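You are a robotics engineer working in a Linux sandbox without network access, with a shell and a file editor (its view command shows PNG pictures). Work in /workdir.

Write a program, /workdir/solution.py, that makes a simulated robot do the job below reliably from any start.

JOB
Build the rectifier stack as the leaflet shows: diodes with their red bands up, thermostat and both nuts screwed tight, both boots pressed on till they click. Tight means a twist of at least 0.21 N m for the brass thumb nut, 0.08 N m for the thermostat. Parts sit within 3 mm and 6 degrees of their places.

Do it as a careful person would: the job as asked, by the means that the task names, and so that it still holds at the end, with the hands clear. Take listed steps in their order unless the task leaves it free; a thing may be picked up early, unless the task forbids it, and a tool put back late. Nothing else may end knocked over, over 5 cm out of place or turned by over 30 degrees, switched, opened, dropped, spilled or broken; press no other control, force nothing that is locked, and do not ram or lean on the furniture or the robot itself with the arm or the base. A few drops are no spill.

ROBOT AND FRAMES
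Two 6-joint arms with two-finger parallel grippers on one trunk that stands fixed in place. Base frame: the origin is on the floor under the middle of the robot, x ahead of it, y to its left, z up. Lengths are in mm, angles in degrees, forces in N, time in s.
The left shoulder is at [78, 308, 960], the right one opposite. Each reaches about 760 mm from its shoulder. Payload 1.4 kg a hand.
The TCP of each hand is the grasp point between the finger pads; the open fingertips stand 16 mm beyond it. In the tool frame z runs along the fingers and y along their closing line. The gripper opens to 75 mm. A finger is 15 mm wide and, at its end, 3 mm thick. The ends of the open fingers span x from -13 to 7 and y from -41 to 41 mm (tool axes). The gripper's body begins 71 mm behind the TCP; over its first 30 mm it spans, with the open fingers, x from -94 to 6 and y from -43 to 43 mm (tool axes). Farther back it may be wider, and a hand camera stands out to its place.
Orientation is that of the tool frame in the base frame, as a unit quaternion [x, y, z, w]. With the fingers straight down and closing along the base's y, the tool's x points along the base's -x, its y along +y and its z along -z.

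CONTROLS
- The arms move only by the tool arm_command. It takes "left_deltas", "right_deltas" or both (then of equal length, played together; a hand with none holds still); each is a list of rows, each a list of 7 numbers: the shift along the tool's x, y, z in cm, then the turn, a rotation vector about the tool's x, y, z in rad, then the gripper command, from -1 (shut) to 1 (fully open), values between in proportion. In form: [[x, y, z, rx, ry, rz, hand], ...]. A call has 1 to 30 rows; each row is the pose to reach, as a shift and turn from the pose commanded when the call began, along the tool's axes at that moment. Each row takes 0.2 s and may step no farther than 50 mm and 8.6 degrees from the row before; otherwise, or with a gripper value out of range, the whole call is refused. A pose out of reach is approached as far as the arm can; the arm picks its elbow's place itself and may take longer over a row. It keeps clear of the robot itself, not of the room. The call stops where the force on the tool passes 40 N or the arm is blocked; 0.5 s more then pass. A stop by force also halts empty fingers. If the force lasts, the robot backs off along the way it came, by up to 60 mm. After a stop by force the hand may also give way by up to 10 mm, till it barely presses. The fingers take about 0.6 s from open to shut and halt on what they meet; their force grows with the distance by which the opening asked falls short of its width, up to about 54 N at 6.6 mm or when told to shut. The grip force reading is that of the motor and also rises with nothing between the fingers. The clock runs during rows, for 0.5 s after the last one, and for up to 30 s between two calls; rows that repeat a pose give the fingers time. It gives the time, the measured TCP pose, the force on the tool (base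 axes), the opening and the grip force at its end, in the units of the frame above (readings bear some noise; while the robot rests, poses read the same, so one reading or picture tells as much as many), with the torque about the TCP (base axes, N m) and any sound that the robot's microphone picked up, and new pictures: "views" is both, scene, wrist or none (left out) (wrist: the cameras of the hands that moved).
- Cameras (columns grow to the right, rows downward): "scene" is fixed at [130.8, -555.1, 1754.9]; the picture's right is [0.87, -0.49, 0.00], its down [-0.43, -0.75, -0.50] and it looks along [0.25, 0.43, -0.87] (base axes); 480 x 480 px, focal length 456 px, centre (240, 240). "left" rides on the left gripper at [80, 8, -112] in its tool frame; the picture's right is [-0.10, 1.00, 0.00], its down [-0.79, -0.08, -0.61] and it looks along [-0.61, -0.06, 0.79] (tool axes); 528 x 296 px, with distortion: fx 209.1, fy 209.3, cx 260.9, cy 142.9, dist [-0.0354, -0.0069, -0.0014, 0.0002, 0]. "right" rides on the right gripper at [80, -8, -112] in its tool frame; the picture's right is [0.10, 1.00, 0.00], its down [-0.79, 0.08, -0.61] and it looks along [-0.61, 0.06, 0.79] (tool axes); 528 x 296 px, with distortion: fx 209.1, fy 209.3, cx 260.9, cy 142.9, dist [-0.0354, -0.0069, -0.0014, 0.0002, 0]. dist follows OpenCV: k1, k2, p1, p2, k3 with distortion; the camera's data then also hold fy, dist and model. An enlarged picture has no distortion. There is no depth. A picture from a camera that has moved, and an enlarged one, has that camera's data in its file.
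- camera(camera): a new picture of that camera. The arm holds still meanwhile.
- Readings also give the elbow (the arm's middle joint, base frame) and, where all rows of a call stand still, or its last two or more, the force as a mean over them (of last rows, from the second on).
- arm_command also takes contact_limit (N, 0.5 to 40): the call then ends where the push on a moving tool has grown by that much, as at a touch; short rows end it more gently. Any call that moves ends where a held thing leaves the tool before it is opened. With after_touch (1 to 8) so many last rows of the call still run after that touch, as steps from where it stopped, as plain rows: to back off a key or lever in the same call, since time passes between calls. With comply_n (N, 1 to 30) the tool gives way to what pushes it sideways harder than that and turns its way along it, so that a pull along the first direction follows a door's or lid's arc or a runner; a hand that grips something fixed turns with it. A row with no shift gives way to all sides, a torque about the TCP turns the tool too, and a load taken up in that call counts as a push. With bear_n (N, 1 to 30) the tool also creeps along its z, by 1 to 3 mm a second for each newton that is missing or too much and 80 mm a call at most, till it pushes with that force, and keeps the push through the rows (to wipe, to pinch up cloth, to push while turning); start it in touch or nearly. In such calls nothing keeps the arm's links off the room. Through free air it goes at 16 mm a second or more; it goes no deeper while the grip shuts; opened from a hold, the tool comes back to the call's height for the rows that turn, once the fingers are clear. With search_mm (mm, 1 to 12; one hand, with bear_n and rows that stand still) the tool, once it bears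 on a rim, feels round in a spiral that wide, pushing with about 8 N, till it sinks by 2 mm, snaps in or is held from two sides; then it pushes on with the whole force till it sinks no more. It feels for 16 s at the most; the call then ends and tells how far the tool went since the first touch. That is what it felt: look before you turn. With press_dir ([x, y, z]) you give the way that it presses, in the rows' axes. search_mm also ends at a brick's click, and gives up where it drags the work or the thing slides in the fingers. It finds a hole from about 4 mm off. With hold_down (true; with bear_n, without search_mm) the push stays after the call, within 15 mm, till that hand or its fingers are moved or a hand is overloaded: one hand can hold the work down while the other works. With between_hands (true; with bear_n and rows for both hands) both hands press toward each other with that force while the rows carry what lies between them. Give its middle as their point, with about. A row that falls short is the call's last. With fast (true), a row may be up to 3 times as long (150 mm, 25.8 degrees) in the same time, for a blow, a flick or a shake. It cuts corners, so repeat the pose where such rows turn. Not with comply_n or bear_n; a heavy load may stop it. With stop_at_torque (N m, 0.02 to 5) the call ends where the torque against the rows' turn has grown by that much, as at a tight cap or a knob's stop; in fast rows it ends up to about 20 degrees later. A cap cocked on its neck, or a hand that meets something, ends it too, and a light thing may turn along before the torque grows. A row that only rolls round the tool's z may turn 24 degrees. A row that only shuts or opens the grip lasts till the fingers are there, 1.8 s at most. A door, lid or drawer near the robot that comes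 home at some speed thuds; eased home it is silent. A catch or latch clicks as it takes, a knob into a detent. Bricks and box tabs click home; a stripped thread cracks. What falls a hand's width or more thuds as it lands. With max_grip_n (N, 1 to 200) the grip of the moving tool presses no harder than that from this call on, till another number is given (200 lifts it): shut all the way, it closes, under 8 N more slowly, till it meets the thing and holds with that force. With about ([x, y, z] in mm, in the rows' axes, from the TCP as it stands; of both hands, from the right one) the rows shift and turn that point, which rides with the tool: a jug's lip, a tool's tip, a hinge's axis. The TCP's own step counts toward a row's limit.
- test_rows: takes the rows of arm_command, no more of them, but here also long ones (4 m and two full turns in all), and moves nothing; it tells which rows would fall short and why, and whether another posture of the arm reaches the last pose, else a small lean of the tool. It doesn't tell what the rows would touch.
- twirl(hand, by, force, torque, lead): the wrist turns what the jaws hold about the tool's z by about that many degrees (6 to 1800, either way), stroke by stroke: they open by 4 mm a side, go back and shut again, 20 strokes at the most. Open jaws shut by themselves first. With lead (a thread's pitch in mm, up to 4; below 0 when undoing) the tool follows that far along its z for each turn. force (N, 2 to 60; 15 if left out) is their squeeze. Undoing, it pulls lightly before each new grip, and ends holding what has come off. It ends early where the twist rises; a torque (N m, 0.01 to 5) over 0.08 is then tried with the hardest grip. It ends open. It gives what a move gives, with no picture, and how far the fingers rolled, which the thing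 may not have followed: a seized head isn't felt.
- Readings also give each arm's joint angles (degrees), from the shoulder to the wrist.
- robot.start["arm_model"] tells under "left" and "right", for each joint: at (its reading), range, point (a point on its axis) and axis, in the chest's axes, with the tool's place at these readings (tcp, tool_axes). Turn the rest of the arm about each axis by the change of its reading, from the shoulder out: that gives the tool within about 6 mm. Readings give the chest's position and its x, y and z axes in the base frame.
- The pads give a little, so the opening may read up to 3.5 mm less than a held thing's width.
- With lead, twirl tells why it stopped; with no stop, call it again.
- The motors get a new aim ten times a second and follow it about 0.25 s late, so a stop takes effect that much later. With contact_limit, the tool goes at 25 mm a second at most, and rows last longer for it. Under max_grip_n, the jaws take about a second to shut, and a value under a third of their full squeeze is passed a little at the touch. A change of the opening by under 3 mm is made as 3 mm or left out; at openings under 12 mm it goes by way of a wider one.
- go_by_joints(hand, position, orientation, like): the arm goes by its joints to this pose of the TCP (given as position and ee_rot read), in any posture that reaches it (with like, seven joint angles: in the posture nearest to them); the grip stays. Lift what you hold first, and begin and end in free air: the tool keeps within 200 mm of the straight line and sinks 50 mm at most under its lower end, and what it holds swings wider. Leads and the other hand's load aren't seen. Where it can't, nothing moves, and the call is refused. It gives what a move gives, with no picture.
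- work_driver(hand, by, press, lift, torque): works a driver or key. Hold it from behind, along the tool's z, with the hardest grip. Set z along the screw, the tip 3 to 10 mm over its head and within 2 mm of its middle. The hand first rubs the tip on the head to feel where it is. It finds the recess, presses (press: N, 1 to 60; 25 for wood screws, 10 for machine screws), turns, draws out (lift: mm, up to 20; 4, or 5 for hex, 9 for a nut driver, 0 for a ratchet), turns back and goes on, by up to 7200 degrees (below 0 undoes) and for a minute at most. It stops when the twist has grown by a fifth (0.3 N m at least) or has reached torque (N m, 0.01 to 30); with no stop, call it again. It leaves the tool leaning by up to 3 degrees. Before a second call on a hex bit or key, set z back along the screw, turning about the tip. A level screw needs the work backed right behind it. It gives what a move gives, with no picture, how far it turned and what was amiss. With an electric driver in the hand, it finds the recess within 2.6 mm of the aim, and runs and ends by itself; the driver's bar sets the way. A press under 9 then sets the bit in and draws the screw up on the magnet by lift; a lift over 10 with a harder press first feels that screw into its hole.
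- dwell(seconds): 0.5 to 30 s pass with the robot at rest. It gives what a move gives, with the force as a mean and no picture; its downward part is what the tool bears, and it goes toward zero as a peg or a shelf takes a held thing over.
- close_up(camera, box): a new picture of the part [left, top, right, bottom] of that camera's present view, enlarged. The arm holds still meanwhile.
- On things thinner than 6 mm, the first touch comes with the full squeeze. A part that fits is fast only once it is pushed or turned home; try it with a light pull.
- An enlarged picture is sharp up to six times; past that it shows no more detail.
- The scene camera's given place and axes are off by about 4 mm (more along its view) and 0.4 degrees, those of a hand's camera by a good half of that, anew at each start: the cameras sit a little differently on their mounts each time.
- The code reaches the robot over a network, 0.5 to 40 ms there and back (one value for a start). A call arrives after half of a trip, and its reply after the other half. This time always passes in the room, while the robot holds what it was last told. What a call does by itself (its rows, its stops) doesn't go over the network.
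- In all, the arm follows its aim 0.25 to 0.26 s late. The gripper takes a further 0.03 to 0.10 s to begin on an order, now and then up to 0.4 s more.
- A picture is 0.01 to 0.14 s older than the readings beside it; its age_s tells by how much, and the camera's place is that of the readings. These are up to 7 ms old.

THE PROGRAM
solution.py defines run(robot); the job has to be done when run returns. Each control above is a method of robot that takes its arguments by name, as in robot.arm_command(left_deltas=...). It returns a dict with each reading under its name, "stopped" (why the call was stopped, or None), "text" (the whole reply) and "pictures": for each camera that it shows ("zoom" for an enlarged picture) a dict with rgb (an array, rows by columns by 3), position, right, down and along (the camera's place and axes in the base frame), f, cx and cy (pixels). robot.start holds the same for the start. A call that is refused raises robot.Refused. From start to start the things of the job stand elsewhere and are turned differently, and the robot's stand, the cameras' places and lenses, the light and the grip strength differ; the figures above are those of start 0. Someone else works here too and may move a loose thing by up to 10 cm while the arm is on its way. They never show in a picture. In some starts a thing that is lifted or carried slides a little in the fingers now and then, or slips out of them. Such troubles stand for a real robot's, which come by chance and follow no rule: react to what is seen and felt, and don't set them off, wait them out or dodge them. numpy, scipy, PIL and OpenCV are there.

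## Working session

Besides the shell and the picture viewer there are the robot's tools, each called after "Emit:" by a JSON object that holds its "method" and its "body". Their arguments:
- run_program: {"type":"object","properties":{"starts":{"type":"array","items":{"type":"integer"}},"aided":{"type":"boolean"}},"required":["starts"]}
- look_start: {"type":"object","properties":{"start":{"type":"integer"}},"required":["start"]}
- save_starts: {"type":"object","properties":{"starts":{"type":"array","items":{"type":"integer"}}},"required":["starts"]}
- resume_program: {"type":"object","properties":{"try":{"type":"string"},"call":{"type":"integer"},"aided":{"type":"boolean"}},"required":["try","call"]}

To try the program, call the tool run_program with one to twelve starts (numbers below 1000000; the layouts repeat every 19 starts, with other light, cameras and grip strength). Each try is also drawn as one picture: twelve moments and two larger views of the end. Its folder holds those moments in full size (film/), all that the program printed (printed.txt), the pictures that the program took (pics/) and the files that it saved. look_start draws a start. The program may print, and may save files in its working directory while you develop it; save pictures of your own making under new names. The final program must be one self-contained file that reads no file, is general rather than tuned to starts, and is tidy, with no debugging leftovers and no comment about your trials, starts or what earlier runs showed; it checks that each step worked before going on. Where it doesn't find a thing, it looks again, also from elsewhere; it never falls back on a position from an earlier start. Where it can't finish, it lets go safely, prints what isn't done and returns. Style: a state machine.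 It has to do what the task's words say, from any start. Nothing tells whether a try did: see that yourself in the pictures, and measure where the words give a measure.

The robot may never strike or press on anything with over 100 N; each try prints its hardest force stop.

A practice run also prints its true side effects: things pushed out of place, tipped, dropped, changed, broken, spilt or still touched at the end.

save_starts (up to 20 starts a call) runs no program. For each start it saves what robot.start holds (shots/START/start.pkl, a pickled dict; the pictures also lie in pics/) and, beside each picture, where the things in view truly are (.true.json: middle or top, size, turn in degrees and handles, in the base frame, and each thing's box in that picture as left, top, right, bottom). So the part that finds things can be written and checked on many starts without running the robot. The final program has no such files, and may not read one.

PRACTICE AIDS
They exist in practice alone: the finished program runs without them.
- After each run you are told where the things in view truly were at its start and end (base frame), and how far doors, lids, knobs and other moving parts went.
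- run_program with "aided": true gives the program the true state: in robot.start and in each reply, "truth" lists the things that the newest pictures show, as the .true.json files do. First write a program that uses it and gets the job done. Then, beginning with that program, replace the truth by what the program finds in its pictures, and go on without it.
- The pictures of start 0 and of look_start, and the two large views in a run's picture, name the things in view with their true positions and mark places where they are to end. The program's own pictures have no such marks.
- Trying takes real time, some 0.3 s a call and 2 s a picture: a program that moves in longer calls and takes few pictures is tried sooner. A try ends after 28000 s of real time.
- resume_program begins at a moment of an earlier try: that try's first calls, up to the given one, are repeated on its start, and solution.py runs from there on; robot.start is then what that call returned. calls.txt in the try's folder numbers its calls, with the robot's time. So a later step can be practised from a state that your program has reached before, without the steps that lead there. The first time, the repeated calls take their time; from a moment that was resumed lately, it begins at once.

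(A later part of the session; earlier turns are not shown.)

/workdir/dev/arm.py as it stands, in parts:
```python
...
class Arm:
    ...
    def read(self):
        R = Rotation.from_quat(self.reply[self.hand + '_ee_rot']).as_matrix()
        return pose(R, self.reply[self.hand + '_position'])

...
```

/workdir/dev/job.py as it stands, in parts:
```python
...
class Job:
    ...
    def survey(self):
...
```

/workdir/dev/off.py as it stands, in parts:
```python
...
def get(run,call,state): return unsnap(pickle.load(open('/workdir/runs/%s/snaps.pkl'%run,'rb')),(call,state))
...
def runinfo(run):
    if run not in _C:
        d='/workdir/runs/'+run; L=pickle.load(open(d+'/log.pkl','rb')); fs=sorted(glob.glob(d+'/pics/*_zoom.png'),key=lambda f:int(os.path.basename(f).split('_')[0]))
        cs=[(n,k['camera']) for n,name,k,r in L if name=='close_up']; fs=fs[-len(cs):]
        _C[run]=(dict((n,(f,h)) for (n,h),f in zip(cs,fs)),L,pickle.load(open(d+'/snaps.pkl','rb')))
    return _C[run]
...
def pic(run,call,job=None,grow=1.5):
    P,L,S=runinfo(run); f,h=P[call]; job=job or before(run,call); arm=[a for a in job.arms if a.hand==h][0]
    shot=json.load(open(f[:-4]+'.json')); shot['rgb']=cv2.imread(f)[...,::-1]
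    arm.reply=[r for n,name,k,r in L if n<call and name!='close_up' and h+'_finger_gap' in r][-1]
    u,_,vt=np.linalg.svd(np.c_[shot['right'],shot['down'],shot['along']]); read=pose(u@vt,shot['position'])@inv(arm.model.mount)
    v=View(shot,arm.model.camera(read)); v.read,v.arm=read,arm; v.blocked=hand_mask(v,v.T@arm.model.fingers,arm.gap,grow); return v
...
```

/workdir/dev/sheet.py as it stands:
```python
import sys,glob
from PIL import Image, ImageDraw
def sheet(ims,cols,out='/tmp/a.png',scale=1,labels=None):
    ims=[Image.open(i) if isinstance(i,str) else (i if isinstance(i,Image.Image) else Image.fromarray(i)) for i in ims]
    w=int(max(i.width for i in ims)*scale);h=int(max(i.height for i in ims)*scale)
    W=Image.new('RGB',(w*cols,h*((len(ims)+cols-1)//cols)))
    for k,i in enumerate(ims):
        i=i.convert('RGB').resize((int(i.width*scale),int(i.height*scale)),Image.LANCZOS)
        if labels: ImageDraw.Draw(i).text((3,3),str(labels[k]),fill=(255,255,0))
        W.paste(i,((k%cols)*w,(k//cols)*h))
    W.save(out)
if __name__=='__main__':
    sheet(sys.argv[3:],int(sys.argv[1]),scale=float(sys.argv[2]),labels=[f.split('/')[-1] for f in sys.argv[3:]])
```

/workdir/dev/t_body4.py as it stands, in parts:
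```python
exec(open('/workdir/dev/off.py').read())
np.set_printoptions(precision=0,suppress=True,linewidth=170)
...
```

```bash
cd /workdir/dev; cat fit.py; cat > /tmp/a6.py <<'E'
exec(open('/workdir/dev/off.py').read())
import resource,time
def rss(): return resource.getrusage(0).ru_maxrss/1e3
run='044_start134'; P,L,S=runinfo(run); job=get(run,98,'SURVEY'); print(rss())
V=[pic(run,n,job,4) for n in sorted(P) if n<98 and n not in (68,70,95,97)]
for v in V: v.arm=v.arm
print(len(V),rss()); t=time.time()
job.views=V; job.sweeps=1; job.survey(); print(rss(),time.time()-t)
print(' '.join('%s%s%.3f'%(t.kind.name.replace(' ','')[:6],t.T[:2,3].round(1).tolist(),t.quality) for t in job.scene.things))
E
python3 /tmp/a6.py
```

```text
# ------------------------------------------------------------------ shapes


class Shape:
    """Sharp edges and solids of a rigid thing, in its own frame (z up)."""

    def __init__(self):
        self.lines, self.rings, self.cones, self.boxes, self.drums = [], [], [], [], []

    def loop(self, corners, z):
        pts = [(x, y, z) for x, y in corners]
        self.lines += list(zip(pts, pts[1:] + pts[:1]))
        return self

    def slab(self, corners, z0, z1):
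        return self.loop(corners, z0).loop(corners, z1)

    def block(self, x0, x1, y0, y1, z0, z1):
        self.boxes.append((x0, y0, z0, x1, y1, z1))
        return self

    def ring(self, x, y, z, r):
        self.rings.append((x, y, z, r))
        return self

    def drum(self, x, y, r, z0, z1, rims=(0, 1)):
        self.drums.append((x, y, r, z0, z1))
        self.cones.append((x, y, r, z0, z1))
        for k in rims:
            self.ring(x, y, (z0, z1)[k], r)
        return self

    def add(self, other, x=0.0, y=0.0, z=0.0):
        d = np.array([x, y, z])
        self.lines += [(d + a, d + b) for a, b in other.lines]
        self.rings += [(a + x, b + y, c + z, r) for a, b, c, r in other.rings]
        self.cones += [(a + x, b + y, r, c + z, e + z) for a, b, r, c, e in other.cones]
        self.drums += [(a + x, b + y, r, c + z, e + z) for a, b, r, c, e in other.drums]
        self.boxes += [tuple(np.add(b, np.tile(d, 2))) for b in other.boxes]
        return self

    def outline(self, eye, step):
        """Points and directions of the edges that an eye at `eye` could see."""
        lines = list(self.lines)
        for x, y, r, z0, z1 in self.cones:
            dx, dy = eye[0] - x, eye[1] - y
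            dist = np.hypot(dx, dy)
            if dist > 1.05 * r:
                for side in (-1, 1):
                    a = np.arctan2(dy, dx) + side * np.arccos(r / dist)
                    u, v = x + r * np.cos(a), y + r * np.sin(a)
                    lines.append(((u, v, z0), (u, v, z1)))
        pts, dirs = [], []
        for a, b in lines:
            a, d = np.asarray(a, float), np.subtract(b, a)
            length = np.linalg.norm(d)
            n = int(np.clip(length / step, 2, 40))
            pts.append(a + np.outer((np.arange(n) + 0.5) / n, d))
            dirs.append(np.tile(d / length, (n, 1)))
        for x, y, z, r in self.rings:
            n = int(np.clip(2 * np.pi * r / step, 12, 64))
            a = np.arange(n) * 2 * np.pi / n
            pts.append(np.c_[x + r * np.cos(a), y + r * np.sin(a), np.full(n, z)])
            dirs.append(np.c_[-np.sin(a), np.cos(a), np.zeros(n)])
        pts, dirs = np.vstack(pts), np.vstack(dirs)
        seen = ~self.hides(eye, pts, -0.25)
        return pts[seen], dirs[seen]

    def hides(self, eye, pts, grow=0.0):
        """Which of the points lie behind one of the solids, each grown by `grow`."""
        d = pts - eye
        d = np.where(np.abs(d) < 1e-9, 1e-9, d)
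        behind = np.zeros(len(pts), bool)
        for box in self.boxes:
            t0 = (np.array(box[:3]) - grow - eye) / d
            t1 = (np.array(box[3:]) + grow - eye) / d
            near, far = np.minimum(t0, t1).max(1), np.maximum(t0, t1).min(1)
            behind |= (near < far) & (near < 1) & (far > 0)
        flat = d[:, 0] ** 2 + d[:, 1] ** 2
        for x, y, r, z0, z1 in self.drums:
            ex, ey = eye[0] - x, eye[1] - y
            mid = -(ex * d[:, 0] + ey * d[:, 1]) / flat
            gap = mid ** 2 - (ex * ex + ey * ey - (r + grow) ** 2) / flat
            half = np.sqrt(np.maximum(gap, 0))
            t0, t1 = (z0 - grow - eye[2]) / d[:, 2], (z1 + grow - eye[2]) / d[:, 2]
            near = np.maximum(mid - half, np.minimum(t0, t1))
            far = np.minimum(mid + half, np.maximum(t0, t1))
            behind |= (gap > 0) & (near < far) & (near < 1) & (far > 0)
        return behind

    def hulls(self):
        """The corners of each solid."""
        boxes = [[(x, y, z) for x in b[0::3] for y in b[1::3] for z in b[2::3]] for b in self.boxes]
        drums = [np.r_[circle(r, z0, 10, x, y), circle(r, z1, 10, x, y)] for x, y, r, z0, z1 in self.drums]
        return [np.array(hull, float) for hull in boxes + drums]

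    def distance(self, pts):
        """How far points are from the nearest solid; negative inside."""
        nearest = np.full(pts.shape[:-1], np.inf)
        for box in np.array(self.boxes).reshape(-1, 2, 3):
            out = np.maximum(box[0] - pts, pts - box[1])
            nearest = np.minimum(nearest, np.linalg.norm(np.maximum(out, 0), axis=-1) + np.minimum(out.max(-1), 0))
        for x, y, r, z0, z1 in self.drums:
            side = np.hypot(pts[..., 0] - x, pts[..., 1] - y) - r
            end = np.maximum(z0 - pts[..., 2], pts[..., 2] - z1)
            nearest = np.minimum(nearest, np.hypot(np.maximum(side, 0), np.maximum(end, 0)) + np.minimum(np.maximum(side, end), 0))
        return nearest


def rect(x0, x1, y0, y1):
    return [(x0, y0), (x1, y0), (x1, y1), (x0, y1)]


# ---------------------------------------------------------------- pictures


class View:
    """An undistorted picture with the pose that its camera is taken to have."""

    def __init__(self, picture, T):
        self.rgb = np.ascontiguousarray(picture['rgb'])
        self.smooth = cv2.GaussianBlur(self.rgb.astype(np.float32), (0, 0), 0.7)
        self.f = float(picture['f'])
        self.centre = np.array([picture['cx'], picture['cy']], float) - 0.5
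        self.height, self.width = self.rgb.shape[:2]
        self.T = T
        self.blocked = np.zeros((self.height, self.width), bool)
        self.colours = {}
        self._tensor = None

    @property
    def eye(self):
        return self.T[:3, 3]

    def project(self, pts):
        """Pixels and depths of points."""
        c = (np.asarray(pts, float) - self.eye) @ self.T[:3, :3]
        depth = c[..., 2]
        return self.centre + self.f * c[..., :2] / np.maximum(depth, 1.0)[..., None], depth

    def rays(self, px):
        xy = (np.asarray(px, float) - self.centre) / self.f
        return np.concatenate([xy, np.ones(xy.shape[:-1] + (1,))], -1) @ self.T[:3, :3].T

    def on_plane(self, px, z):
        ray = self.rays(px)
        return self.eye + ray * ((z - self.eye[2]) / np.minimum(ray[..., 2], -1e-3))[..., None]

    def shows(self, pts, margin=3):
        px, depth = self.project(pts)
        ok = (depth > 30) & (px > margin).all(-1) & (px < (self.width - 1 - margin, self.height - 1 - margin)).all(-1)
        at = np.where(ok[..., None], px, 0).round().astype(int)
        return ok & ~self.blocked[at[..., 1], at[..., 0]]

    def sample(self, px, image=None):
        px = np.asarray(px, np.float32)
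        grid = px.reshape(-1, px.shape[-2], 2) if px.ndim > 2 else px.reshape(1, -1, 2)
        out = cv2.remap(self.smooth if image is None else image, grid, None, cv2.INTER_LINEAR,
                        borderMode=cv2.BORDER_REPLICATE)
        return out.reshape(px.shape[:-1] + out.shape[2:])

    def edge_maps(self):
        """Saturated edge strength across each of twelve directions."""
        if self._tensor is None:
            img = cv2.GaussianBlur(self.smooth, (0, 0), 0.9)
            img = img / np.sqrt(img.mean(2, keepdims=True) / 160 + 0.2)
            gx, gy = (cv2.Sobel(img, cv2.CV_32F, *o, scale=0.125) for o in ((1, 0), (0, 1)))
            xx, xy, yy = (gx * gx).sum(2), (gx * gy).sum(2), (gy * gy).sum(2)
            maps = []
            for a in np.arange(12) * np.pi / 12:
                c, s = float(np.cos(a)), float(np.sin(a))
                across = c * c * xx + 2 * c * s * xy + s * s * yy
                g = np.maximum(across - 3 * (xx + yy - across), 0)
                maps.append(np.where(self.blocked, 0.15, g / (g + 30)).astype(np.float32))
            self._tensor = maps
        return self._tensor


# ------------------------------------------------ fitting shapes to pictures


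def hidden(eye, pts, others):
    """Which points lie behind one of the other shapes, given as (shape, pose)."""
    behind = np.zeros(len(pts), bool)
    for shape, T in others:
        back = inv(T)
        behind |= shape.hides(apply(back, eye), apply(back, pts), 1.0)
    return behind


def visible_edges(view, shape, T, others=(), spacing=5.0):
    """Edge points of a shape at pose T that the view shows, with their pixels and normals."""
    shape = shape[view] if isinstance(shape, dict) else shape
    eye = apply(inv(T), view.eye)
    step = spacing * max(np.linalg.norm(eye), 100.0) / view.f
    pts, dirs = shape.outline(eye, step)
    pts, dirs = apply(T, pts), dirs @ T[:3, :3].T
    ok = np.flatnonzero(view.shows(pts) & ~hidden(view.eye, pts, others))
    px = view.project(pts[ok])[0]
    distinct = np.sort(np.unique(np.round(px / 2) @ (1, 1000), return_index=True)[1])
    pts, dirs, px = pts[ok[distinct]], dirs[ok[distinct]], px[distinct]
    along = view.project(pts + 0.1 * dirs)[0] - px
    along /= np.linalg.norm(along, axis=1, keepdims=True) + 1e-9
    return pts, px, np.c_[along[:, 1], -along[:, 0]]


def find_edges(view, px, normal, reach):
    """Offset along each normal to the best colour step, and how clear that step is."""
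    s = np.arange(-reach - 1.5, reach + 1.51, 0.5)
    line = px[:, None] + s[None, :, None] * normal[:, None]
    along = np.c_[-normal[:, 1], normal[:, 0]][:, None]
    profile = sum(view.sample(line + k * along) for k in (-1.6, 0, 1.6)) / 3
    slope = np.linalg.norm(profile[:, 4:] - profile[:, :-4], axis=2) / 2
    level = np.sqrt(profile[:, 2:-2].mean(2) / 160 + 0.2)
    s = s[2:-2]
    peak = np.zeros_like(slope, bool)
    peak[:, 1:-1] = (slope[:, 1:-1] >= slope[:, :-2]) & (slope[:, 1:-1] > slope[:, 2:])
    g = (slope / level) ** 2
    clear = g / (g + 40)
    merit = np.where(peak, clear * g ** 0.1 * np.exp(-0.8 * (s / reach) ** 2), 0)
    k = np.clip(merit.argmax(1), 1, len(s) - 2)
    rows = np.arange(len(px))
    a, b, c = slope[rows, k - 1], slope[rows, k], slope[rows, k + 1]
    nudge = np.clip(0.25 * (a - c) / np.minimum(a - 2 * b + c, -1e-6), -0.25, 0.25)
    return s[k] + nudge, np.where(merit.max(1) > 0, clear[rows, k], 0)


def twist(T, move, pivot):
    """T after a shift move[:3] and a turn move[3:] about the pivot, both in base axes."""
    R = rot(move[3:])
    return pose(R, pivot + move[:3] - R @ pivot) @ T


class Fit:
    """A fitted pose, the share of edge points that agree with it, and its spread."""

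    def __init__(self, T, share=0.0, count=0, cov=None, pivot=None, cost=0.0):
        self.T, self.share, self.count, self.cov, self.pivot, self.cost = T, share, count, cov, pivot, cost

    @property
    def merit(self):
        return self.share - 0.006 * self.cost


def refine(views, shape, guess, sigma, pivot, others=(), start=None, reaches=(5, 3.5, 2.5, 2, 2)):
    """Robust least-squares fit of a shape's edges; sigma holds the doubt in the guess (mm, degrees)."""
    prior = np.diag(1 / (np.asarray(sigma, float) * np.repeat([1, np.pi / 180], 3)) ** 2)
    move = np.zeros(6) if start is None else start.copy()
    for reach in reaches:
        T = twist(guess, move, pivot)
        rows, offsets, clears = [], [], []
        for view in views:
            pts, px, normal = visible_edges(view, shape, T, others)
            if len(pts) < 3:
                continue
            offset, clear = find_edges(view, px, normal, reach)
            depth = view.project(pts)[1]
            across = np.c_[normal, -(normal * (px - view.centre)).sum(1) / view.f] * (view.f / depth)[:, None]
            across = across @ view.T[:3, :3].T
            rows.append(np.c_[across, np.cross(pts - pivot - move[:3], across)])
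            offsets.append(offset)
            clears.append(clear)
        if sum(map(len, rows)) < 10:
            return Fit(T)
        J, offset, clear = np.vstack(rows), np.concatenate(offsets), np.concatenate(clears)
        step = np.zeros(6)
        for scale in (reach / 2, reach / 3, reach / 4, reach / 5):
            w = clear / (1 + ((offset - J @ step) / scale) ** 2) ** 2 / 0.6 ** 2
            H = J.T @ (w[:, None] * J) + prior
            step = np.linalg.solve(H, J.T @ (w * offset) - prior @ move)
        move += step
    agree = clear * np.exp(-0.5 * ((offset - J @ step) / 0.7) ** 2)
    return Fit(twist(guess, move, pivot), agree.mean(), len(agree), np.linalg.inv(H), pivot,
               min(move @ prior @ move, 60.0))


def edge_sample(view, shape, T, others, count):
    """Some of the edge points that show: their places, their pixels, and the edge map for each."""
    pts, px, normal = visible_edges(view, shape, T, others)
    keep = np.linspace(0, len(pts) - 1, min(len(pts), count)).astype(int)
    return pts[keep], px[keep], (np.arctan2(normal[keep, 1], normal[keep, 0]) * 12 / np.pi).round().astype(int) % 12


def best_shifts(view, shape, T, others, reach, count):
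    """The shifts in the picture (pixels) at which the shape's edges match best."""
    pts, px, bins = edge_sample(view, shape, T, others, 260)
    if len(pts) < 10:
        return [], None
    maps = [np.pad(m, reach, constant_values=0.1) for m in view.edge_maps()]
    total = np.zeros((2 * reach + 1,) * 2, np.float32)
    for (u, v), k in zip(px.round().astype(int), bins):
        total += maps[k][v:v + 2 * reach + 1, u:u + 2 * reach + 1]
    total /= len(pts)
    tops = np.argwhere(total >= cv2.dilate(total, np.ones((7, 7), np.uint8)))
    tops = tops[np.argsort(-total[tops[:, 0], tops[:, 1]])[:count]]
    return [(total[v, u], np.array([u, v]) - reach) for v, u in tops], pts.mean(0)


def best_moves(view, shape, guess, sigma, pivot, others, count):
    """The shifts and turns at which the shape's edges match best, bred from random ones on ever sharper maps."""
    pts, _, bins = edge_sample(view, shape, guess, others, 140)
    if len(pts) < 10:
        return []
    scale, rng = np.asarray(sigma, float) * np.repeat([1, np.pi / 180], 3), np.random.default_rng(0)
    elite = np.zeros((60, 6))
    for spread, blur in ((1, 7), (0.45, 5), (0.3, 3), (0.2, 3), (0.12, 1), (0.06, 1)):
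        draws = np.r_[elite, np.repeat(elite, 30, 0) + spread * rng.normal(size=(1800, 6))]
        maps = np.array([cv2.GaussianBlur(cv2.dilate(m, np.ones((blur, blur))), (0, 0), blur / 2.3) for m in view.edge_maps()])
        maps = np.pad(maps, ((0, 0), (1, 1), (1, 1)), constant_values=0.15)
        moves = draws * scale
        px = view.project(apply_all(pose(rot(moves[:, 3:]), pivot + moves[:, :3]), pts - pivot))[0].round().astype(int) + 1
        score = maps[bins, px[..., 1].clip(0, view.height + 1), px[..., 0].clip(0, view.width + 1)].mean(1)
        elite = draws[np.argsort(0.004 * (draws ** 2).sum(1) - score)[:60]]
    unlike = np.tril(np.linalg.norm(elite[:, None] - elite, axis=2) < 0.5, -1).sum(1) == 0
    return list(elite[unlike][:count] * scale)


def locate(views, shape, guess, sigma, pivot=None, others=(), reach=25, turns=(0,), tries=3, bred=0, trust=None):
    """Search `reach` pixels around the guess, at each of the turns about the vertical, and by `bred` free moves; then refine.

    `trust` gives a weight from 0 to 1 for each pose found.
    """
    view = views[0]
    pivot = guess[:3, 3] if pivot is None else pivot
    doubt = np.diag((np.asarray(sigma, float) * np.repeat([1, np.pi / 180], 3)) ** 2)
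    starts = []
    for turn in np.radians(turns):
        base = np.r_[np.cross(turn * UP, pivot - guess[:3, 3]), turn * UP]
        shifts, middle = best_shifts(view, shape, twist(guess, base, pivot), others, int(reach), tries)
        for score, shift in shifts:
            at = view.project(middle)[0]
            basis = np.r_[np.eye(3), np.cross(np.eye(3), middle - pivot)]
            J = ((view.project(middle + 0.01 * basis)[0] - at) / 0.01).T
            starts.append((score, base + doubt @ J.T @ np.linalg.solve(J @ doubt @ J.T + 0.01 * np.eye(2), shift)))
    starts = [s for _, s in sorted(starts, key=lambda s: -s[0])[:tries]] + [np.zeros(6)]
    fits = [refine(views, shape, guess, sigma, pivot, others, s, (8, 6, 4, 3, 2.5, 2, 2)) for s in starts]
    if bred:
        fits += [refine(views, shape, guess, sigma, pivot, others, s) for s in best_moves(view, shape, guess, sigma, pivot, others, bred)]
    for fit in fits if trust else ():
        fit.share *= trust(fit.T)
    return max(fits, key=lambda f: f.merit)
99.4
37 195.284
719.228 13.821985483169556
lowerh[336.8, 195.9]0.000 locato[616.8, 188.1]0.810 upperb[342.5, -109.9]0.776 upperh[629.3, 446.6]0.676 lowerb[544.2, 506.4]0.617 nut[582.4, -348.4]0.878 collar[525.0, 150.1]0.858 nut[315.6, -288.8]0.853 sleeve[506.1, 195.7]0.835 diode[261.6, 368.1]0.796 bluebo[314.7, 482.6]0.773 diode[398.3, 325.3]0.772 collar[574.0, -13.7]0.764 thermo[528.6, 72.0]0.764 diode[354.6, 413.1]0.763 washer[524.8, -318.0]0.704 redboo[319.4, 561.7]0.682 sleeve[723.5, -76.6]0.667 washer[473.6, -328.3]0.666 washer[499.2, -323.1]0.000
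```

```bash
cd /workdir/dev; ls; wc -l kin.py fit.py parts.py hand.py arm.py calviews.py find.py plan.py job.py; cat /tmp/a6.py; cat fit.py
```

```text
arm.py
arm_overhead.py
body.pkl
body2.pkl
c1.py
c2.py
c3.py
c4.py
calviews.py
ck_a1.pkl
ck_a2.pkl
ck_a3.pkl
ck_a4.pkl
ck_a5.pkl
ck_a6.pkl
ck_a7.pkl
ck_a8.pkl
ck_a9.pkl
ck_b.pkl
ck_t0.pkl
data.py
dimfit.py
dv.py
e1.py
e2.py
e3.py
e4.py
e5.py
e6.py
ed.py
exp.py
exp_lib.py
fake.py
find.py
fit.py
flow.sh
hand.py
job.py
job_v1.py
job_v2.py
job_v3.py
job_v4.py
kin.py
kin0.py
kin_old.py
layouts.pkl
leans.py
lg.py
logp.py
m1.py
mk.sh
mkscene.py
mkstate.py
moved.py
off.py
parts.py
parts0.py
plan.py
q.py
rl.py
screws.py
sheet.py
start_tmp.pkl
states.pkl
sum.sh
t1.py
t2.py
t3.py
t4.py
t5.py
t6.py
t_base.py
t_body.py
t_body2.py
t_body3.py
t_body4.py
t_dims.py
t_find.py
t_fric.py
t_fuse.py
t_hand.py
t_kin.py
t_lag.py
t_lay.py
t_m2.py
t_map.py
t_mat.py
t_plan.py
t_tint.py
tr.sh
trace.py
truths.pkl
worlds.pkl
x1.py
x10.py
x11.py
x12.py
x2.py
x3.py
x4.py
x5.py
x6.py
x7.py
x8.py
x9.py
xlib.py
   149 kin.py
   342 fit.py
   156 parts.py
   213 hand.py
   179 arm.py
    27 calviews.py
   311 find.py
   642 plan.py
   821 job.py
  2840 total
exec(open('/workdir/dev/off.py').read())
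import resource,time
def rss(): return resource.getrusage(0).ru_maxrss/1e3
run='044_start134'; P,L,S=runinfo(run); job=get(run,98,'SURVEY'); print(rss())
V=[pic(run,n,job,4) for n in sorted(P) if n<98 and n not in (68,70,95,97)]
for v in V: v.arm=v.arm
print(len(V),rss()); t=time.time()
job.views=V; job.sweeps=1; job.survey(); print(rss(),time.time()-t)
print(' '.join('%s%s%.3f'%(t.kind.name.replace(' ','')[:6],t.T[:2,3].round(1).tolist(),t.quality) for t in job.scene.things))

# ------------------------------------------------------------------ shapes


class Shape:
    """Sharp edges and solids of a rigid thing, in its own frame (z up)."""

    def __init__(self):
        self.lines, self.rings, self.cones, self.boxes, self.drums = [], [], [], [], []

    def loop(self, corners, z):
        pts = [(x, y, z) for x, y in corners]
        self.lines += list(zip(pts, pts[1:] + pts[:1]))
        return self

    def slab(self, corners, z0, z1):
        return self.loop(corners, z0).loop(corners, z1)

    def block(self, x0, x1, y0, y1, z0, z1):
        self.boxes.append((x0, y0, z0, x1, y1, z1))
        return self

    def ring(self, x, y, z, r):
        self.rings.append((x, y, z, r))
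        return self

    def drum(self, x, y, r, z0, z1, rims=(0, 1)):
        self.drums.append((x, y, r, z0, z1))
        self.cones.append((x, y, r, z0, z1))
        for k in rims:
            self.ring(x, y, (z0, z1)[k], r)
        return self

    def add(self, other, x=0.0, y=0.0, z=0.0):
        d = np.array([x, y, z])
        self.lines += [(d + a, d + b) for a, b in other.lines]
        self.rings += [(a + x, b + y, c + z, r) for a, b, c, r in other.rings]
        self.cones += [(a + x, b + y, r, c + z, e + z) for a, b, r, c, e in other.cones]
        self.drums += [(a + x, b + y, r, c + z, e + z) for a, b, r, c, e in other.drums]
        self.boxes += [tuple(np.add(b, np.tile(d, 2))) for b in other.boxes]
        return self

    def outline(self, eye, step):
        """Points and directions of the edges that an eye at `eye` could see."""
        lines = list(self.lines)
        for x, y, r, z0, z1 in self.cones:
            dx, dy = eye[0] - x, eye[1] - y
            dist = np.hypot(dx, dy)
            if dist > 1.05 * r:
                for side in (-1, 1):
                    a = np.arctan2(dy, dx) + side * np.arccos(r / dist)
                    u, v = x + r * np.cos(a), y + r * np.sin(a)
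                    lines.append(((u, v, z0), (u, v, z1)))
        pts, dirs = [], []
        for a, b in lines:
            a, d = np.asarray(a, float), np.subtract(b, a)
            length = np.linalg.norm(d)
            n = int(np.clip(length / step, 2, 40))
            pts.append(a + np.outer((np.arange(n) + 0.5) / n, d))
            dirs.append(np.tile(d / length, (n, 1)))
        for x, y, z, r in self.rings:
            n = int(np.clip(2 * np.pi * r / step, 12, 64))
            a = np.arange(n) * 2 * np.pi / n
            pts.append(np.c_[x + r * np.cos(a), y + r * np.sin(a), np.full(n, z)])
            dirs.append(np.c_[-np.sin(a), np.cos(a), np.zeros(n)])
        pts, dirs = np.vstack(pts), np.vstack(dirs)
        seen = ~self.hides(eye, pts, -0.25)
        return pts[seen], dirs[seen]

    def hides(self, eye, pts, grow=0.0):
        """Which of the points lie behind one of the solids, each grown by `grow`."""
        d = pts - eye
        d = np.where(np.abs(d) < 1e-9, 1e-9, d)
        behind = np.zeros(len(pts), bool)
        for box in self.boxes:
            t0 = (np.array(box[:3]) - grow - eye) / d
            t1 = (np.array(box[3:]) + grow - eye) / d
            near, far = np.minimum(t0, t1).max(1), np.maximum(t0, t1).min(1)
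            behind |= (near < far) & (near < 1) & (far > 0)
        flat = d[:, 0] ** 2 + d[:, 1] ** 2
        for x, y, r, z0, z1 in self.drums:
            ex, ey = eye[0] - x, eye[1] - y
            mid = -(ex * d[:, 0] + ey * d[:, 1]) / flat
            gap = mid ** 2 - (ex * ex + ey * ey - (r + grow) ** 2) / flat
            half = np.sqrt(np.maximum(gap, 0))
            t0, t1 = (z0 - grow - eye[2]) / d[:, 2], (z1 + grow - eye[2]) / d[:, 2]
            near = np.maximum(mid - half, np.minimum(t0, t1))
            far = np.minimum(mid + half, np.maximum(t0, t1))
            behind |= (gap > 0) & (near < far) & (near < 1) & (far > 0)
        return behind

    def hulls(self):
        """The corners of each solid."""
        boxes = [[(x, y, z) for x in b[0::3] for y in b[1::3] for z in b[2::3]] for b in self.boxes]
        drums = [np.r_[circle(r, z0, 10, x, y), circle(r, z1, 10, x, y)] for x, y, r, z0, z1 in self.drums]
        return [np.array(hull, float) for hull in boxes + drums]

    def distance(self, pts):
        """How far points are from the nearest solid; negative inside."""
        nearest = np.full(pts.shape[:-1], np.inf)
        for box in np.array(self.boxes).reshape(-1, 2, 3):
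            out = np.maximum(box[0] - pts, pts - box[1])
            nearest = np.minimum(nearest, np.linalg.norm(np.maximum(out, 0), axis=-1) + np.minimum(out.max(-1), 0))
        for x, y, r, z0, z1 in self.drums:
            side = np.hypot(pts[..., 0] - x, pts[..., 1] - y) - r
            end = np.maximum(z0 - pts[..., 2], pts[..., 2] - z1)
            nearest = np.minimum(nearest, np.hypot(np.maximum(side, 0), np.maximum(end, 0)) + np.minimum(np.maximum(side, end), 0))
        return nearest


def rect(x0, x1, y0, y1):
    return [(x0, y0), (x1, y0), (x1, y1), (x0, y1)]


# ---------------------------------------------------------------- pictures


class View:
    """An undistorted picture with the pose that its camera is taken to have."""

    def __init__(self, picture, T):
        self.rgb = np.ascontiguousarray(picture['rgb'])
        self.smooth = cv2.GaussianBlur(self.rgb.astype(np.float32), (0, 0), 0.7)
        self.f = float(picture['f'])
        self.centre = np.array([picture['cx'], picture['cy']], float) - 0.5
        self.height, self.width = self.rgb.shape[:2]
        self.T = T
        self.blocked = np.zeros((self.height, self.width), bool)
        self.colours = {}
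        self._tensor = None

    @property
    def eye(self):
        return self.T[:3, 3]

    def project(self, pts):
        """Pixels and depths of points."""
        c = (np.asarray(pts, float) - self.eye) @ self.T[:3, :3]
        depth = c[..., 2]
        return self.centre + self.f * c[..., :2] / np.maximum(depth, 1.0)[..., None], depth

    def rays(self, px):
        xy = (np.asarray(px, float) - self.centre) / self.f
        return np.concatenate([xy, np.ones(xy.shape[:-1] + (1,))], -1) @ self.T[:3, :3].T

    def on_plane(self, px, z):
        ray = self.rays(px)
        return self.eye + ray * ((z - self.eye[2]) / np.minimum(ray[..., 2], -1e-3))[..., None]

    def shows(self, pts, margin=3):
        px, depth = self.project(pts)
        ok = (depth > 30) & (px > margin).all(-1) & (px < (self.width - 1 - margin, self.height - 1 - margin)).all(-1)
        at = np.where(ok[..., None], px, 0).round().astype(int)
        return ok & ~self.blocked[at[..., 1], at[..., 0]]

    def sample(self, px, image=None):
        px = np.asarray(px, np.float32)
        grid = px.reshape(-1, px.shape[-2], 2) if px.ndim > 2 else px.reshape(1, -1, 2)
        out = cv2.remap(self.smooth if image is None else image, grid, None, cv2.INTER_LINEAR,
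                        borderMode=cv2.BORDER_REPLICATE)
        return out.reshape(px.shape[:-1] + out.shape[2:])

    def edge_maps(self):
        """Saturated edge strength across each of twelve directions."""
        if self._tensor is None:
            img = cv2.GaussianBlur(self.smooth, (0, 0), 0.9)
            img = img / np.sqrt(img.mean(2, keepdims=True) / 160 + 0.2)
            gx, gy = (cv2.Sobel(img, cv2.CV_32F, *o, scale=0.125) for o in ((1, 0), (0, 1)))
            xx, xy, yy = (gx * gx).sum(2), (gx * gy).sum(2), (gy * gy).sum(2)
            maps = []
            for a in np.arange(12) * np.pi / 12:
                c, s = float(np.cos(a)), float(np.sin(a))
                across = c * c * xx + 2 * c * s * xy + s * s * yy
                g = np.maximum(across - 3 * (xx + yy - across), 0)
                maps.append(np.where(self.blocked, 0.15, g / (g + 30)).astype(np.float32))
            self._tensor = maps
        return self._tensor


# ------------------------------------------------ fitting shapes to pictures


def hidden(eye, pts, others):
    """Which points lie behind one of the other shapes, given as (shape, pose)."""
    behind = np.zeros(len(pts), bool)
    for shape, T in others:
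        back = inv(T)
        behind |= shape.hides(apply(back, eye), apply(back, pts), 1.0)
    return behind


def visible_edges(view, shape, T, others=(), spacing=5.0):
    """Edge points of a shape at pose T that the view shows, with their pixels and normals."""
    shape = shape[view] if isinstance(shape, dict) else shape
    eye = apply(inv(T), view.eye)
    step = spacing * max(np.linalg.norm(eye), 100.0) / view.f
    pts, dirs = shape.outline(eye, step)
    pts, dirs = apply(T, pts), dirs @ T[:3, :3].T
    ok = np.flatnonzero(view.shows(pts) & ~hidden(view.eye, pts, others))
    px = view.project(pts[ok])[0]
    distinct = np.sort(np.unique(np.round(px / 2) @ (1, 1000), return_index=True)[1])
    pts, dirs, px = pts[ok[distinct]], dirs[ok[distinct]], px[distinct]
    along = view.project(pts + 0.1 * dirs)[0] - px
    along /= np.linalg.norm(along, axis=1, keepdims=True) + 1e-9
    return pts, px, np.c_[along[:, 1], -along[:, 0]]


def find_edges(view, px, normal, reach):
    """Offset along each normal to the best colour step, and how clear that step is."""
    s = np.arange(-reach - 1.5, reach + 1.51, 0.5)
    line = px[:, None] + s[None, :, None] * normal[:, None]
    along = np.c_[-normal[:, 1], normal[:, 0]][:, None]
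    profile = sum(view.sample(line + k * along) for k in (-1.6, 0, 1.6)) / 3
    slope = np.linalg.norm(profile[:, 4:] - profile[:, :-4], axis=2) / 2
    level = np.sqrt(profile[:, 2:-2].mean(2) / 160 + 0.2)
    s = s[2:-2]
    peak = np.zeros_like(slope, bool)
    peak[:, 1:-1] = (slope[:, 1:-1] >= slope[:, :-2]) & (slope[:, 1:-1] > slope[:, 2:])
    g = (slope / level) ** 2
    clear = g / (g + 40)
    merit = np.where(peak, clear * g ** 0.1 * np.exp(-0.8 * (s / reach) ** 2), 0)
    k = np.clip(merit.argmax(1), 1, len(s) - 2)
    rows = np.arange(len(px))
    a, b, c = slope[rows, k - 1], slope[rows, k], slope[rows, k + 1]
    nudge = np.clip(0.25 * (a - c) / np.minimum(a - 2 * b + c, -1e-6), -0.25, 0.25)
    return s[k] + nudge, np.where(merit.max(1) > 0, clear[rows, k], 0)


def twist(T, move, pivot):
    """T after a shift move[:3] and a turn move[3:] about the pivot, both in base axes."""
    R = rot(move[3:])
    return pose(R, pivot + move[:3] - R @ pivot) @ T


class Fit:
    """A fitted pose, the share of edge points that agree with it, and its spread."""

    def __init__(self, T, share=0.0, count=0, cov=None, pivot=None, cost=0.0):
        self.T, self.share, self.count, self.cov, self.pivot, self.cost = T, share, count, cov, pivot, cost

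    @property
    def merit(self):
        return self.share - 0.006 * self.cost


def refine(views, shape, guess, sigma, pivot, others=(), start=None, reaches=(5, 3.5, 2.5, 2, 2)):
    """Robust least-squares fit of a shape's edges; sigma holds the doubt in the guess (mm, degrees)."""
    prior = np.diag(1 / (np.asarray(sigma, float) * np.repeat([1, np.pi / 180], 3)) ** 2)
    move = np.zeros(6) if start is None else start.copy()
    for reach in reaches:
        T = twist(guess, move, pivot)
        rows, offsets, clears = [], [], []
        for view in views:
            pts, px, normal = visible_edges(view, shape, T, others)
            if len(pts) < 3:
                continue
            offset, clear = find_edges(view, px, normal, reach)
            depth = view.project(pts)[1]
            across = np.c_[normal, -(normal * (px - view.centre)).sum(1) / view.f] * (view.f / depth)[:, None]
            across = across @ view.T[:3, :3].T
            rows.append(np.c_[across, np.cross(pts - pivot - move[:3], across)])
            offsets.append(offset)
            clears.append(clear)
        if sum(map(len, rows)) < 10:
            return Fit(T)
        J, offset, clear = np.vstack(rows), np.concatenate(offsets), np.concatenate(clears)
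        step = np.zeros(6)
        for scale in (reach / 2, reach / 3, reach / 4, reach / 5):
            w = clear / (1 + ((offset - J @ step) / scale) ** 2) ** 2 / 0.6 ** 2
            H = J.T @ (w[:, None] * J) + prior
            step = np.linalg.solve(H, J.T @ (w * offset) - prior @ move)
        move += step
    agree = clear * np.exp(-0.5 * ((offset - J @ step) / 0.7) ** 2)
    return Fit(twist(guess, move, pivot), agree.mean(), len(agree), np.linalg.inv(H), pivot,
               min(move @ prior @ move, 60.0))


def edge_sample(view, shape, T, others, count):
    """Some of the edge points that show: their places, their pixels, and the edge map for each."""
    pts, px, normal = visible_edges(view, shape, T, others)
    keep = np.linspace(0, len(pts) - 1, min(len(pts), count)).astype(int)
    return pts[keep], px[keep], (np.arctan2(normal[keep, 1], normal[keep, 0]) * 12 / np.pi).round().astype(int) % 12


def best_shifts(view, shape, T, others, reach, count):
    """The shifts in the picture (pixels) at which the shape's edges match best."""
    pts, px, bins = edge_sample(view, shape, T, others, 260)
    if len(pts) < 10:
        return [], None
    maps = [np.pad(m, reach, constant_values=0.1) for m in view.edge_maps()]
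    total = np.zeros((2 * reach + 1,) * 2, np.float32)
    for (u, v), k in zip(px.round().astype(int), bins):
        total += maps[k][v:v + 2 * reach + 1, u:u + 2 * reach + 1]
    total /= len(pts)
    tops = np.argwhere(total >= cv2.dilate(total, np.ones((7, 7), np.uint8)))
    tops = tops[np.argsort(-total[tops[:, 0], tops[:, 1]])[:count]]
    return [(total[v, u], np.array([u, v]) - reach) for v, u in tops], pts.mean(0)


def best_moves(view, shape, guess, sigma, pivot, others, count):
    """The shifts and turns at which the shape's edges match best, bred from random ones on ever sharper maps."""
    pts, _, bins = edge_sample(view, shape, guess, others, 140)
    if len(pts) < 10:
        return []
    scale, rng = np.asarray(sigma, float) * np.repeat([1, np.pi / 180], 3), np.random.default_rng(0)
    elite = np.zeros((60, 6))
    for spread, blur in ((1, 7), (0.45, 5), (0.3, 3), (0.2, 3), (0.12, 1), (0.06, 1)):
        draws = np.r_[elite, np.repeat(elite, 30, 0) + spread * rng.normal(size=(1800, 6))]
        maps = np.array([cv2.GaussianBlur(cv2.dilate(m, np.ones((blur, blur))), (0, 0), blur / 2.3) for m in view.edge_maps()])
        maps = np.pad(maps, ((0, 0), (1, 1), (1, 1)), constant_values=0.15)
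        moves = draws * scale
        px = view.project(apply_all(pose(rot(moves[:, 3:]), pivot + moves[:, :3]), pts - pivot))[0].round().astype(int) + 1
        score = maps[bins, px[..., 1].clip(0, view.height + 1), px[..., 0].clip(0, view.width + 1)].mean(1)
        elite = draws[np.argsort(0.004 * (draws ** 2).sum(1) - score)[:60]]
    unlike = np.tril(np.linalg.norm(elite[:, None] - elite, axis=2) < 0.5, -1).sum(1) == 0
    return list(elite[unlike][:count] * scale)


def locate(views, shape, guess, sigma, pivot=None, others=(), reach=25, turns=(0,), tries=3, bred=0, trust=None):
    """Search `reach` pixels around the guess, at each of the turns about the vertical, and by `bred` free moves; then refine.

    `trust` gives a weight from 0 to 1 for each pose found.
    """
    view = views[0]
    pivot = guess[:3, 3] if pivot is None else pivot
    doubt = np.diag((np.asarray(sigma, float) * np.repeat([1, np.pi / 180], 3)) ** 2)
    starts = []
    for turn in np.radians(turns):
        base = np.r_[np.cross(turn * UP, pivot - guess[:3, 3]), turn * UP]
        shifts, middle = best_shifts(view, shape, twist(guess, base, pivot), others, int(reach), tries)
        for score, shift in shifts:
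            at = view.project(middle)[0]
            basis = np.r_[np.eye(3), np.cross(np.eye(3), middle - pivot)]
            J = ((view.project(middle + 0.01 * basis)[0] - at) / 0.01).T
            starts.append((score, base + doubt @ J.T @ np.linalg.solve(J @ doubt @ J.T + 0.01 * np.eye(2), shift)))
    starts = [s for _, s in sorted(starts, key=lambda s: -s[0])[:tries]] + [np.zeros(6)]
    fits = [refine(views, shape, guess, sigma, pivot, others, s, (8, 6, 4, 3, 2.5, 2, 2)) for s in starts]
    if bred:
        fits += [refine(views, shape, guess, sigma, pivot, others, s) for s in best_moves(view, shape, guess, sigma, pivot, others, bred)]
    for fit in fits if trust else ():
        fit.share *= trust(fit.T)
    return max(fits, key=lambda f: f.merit)
```

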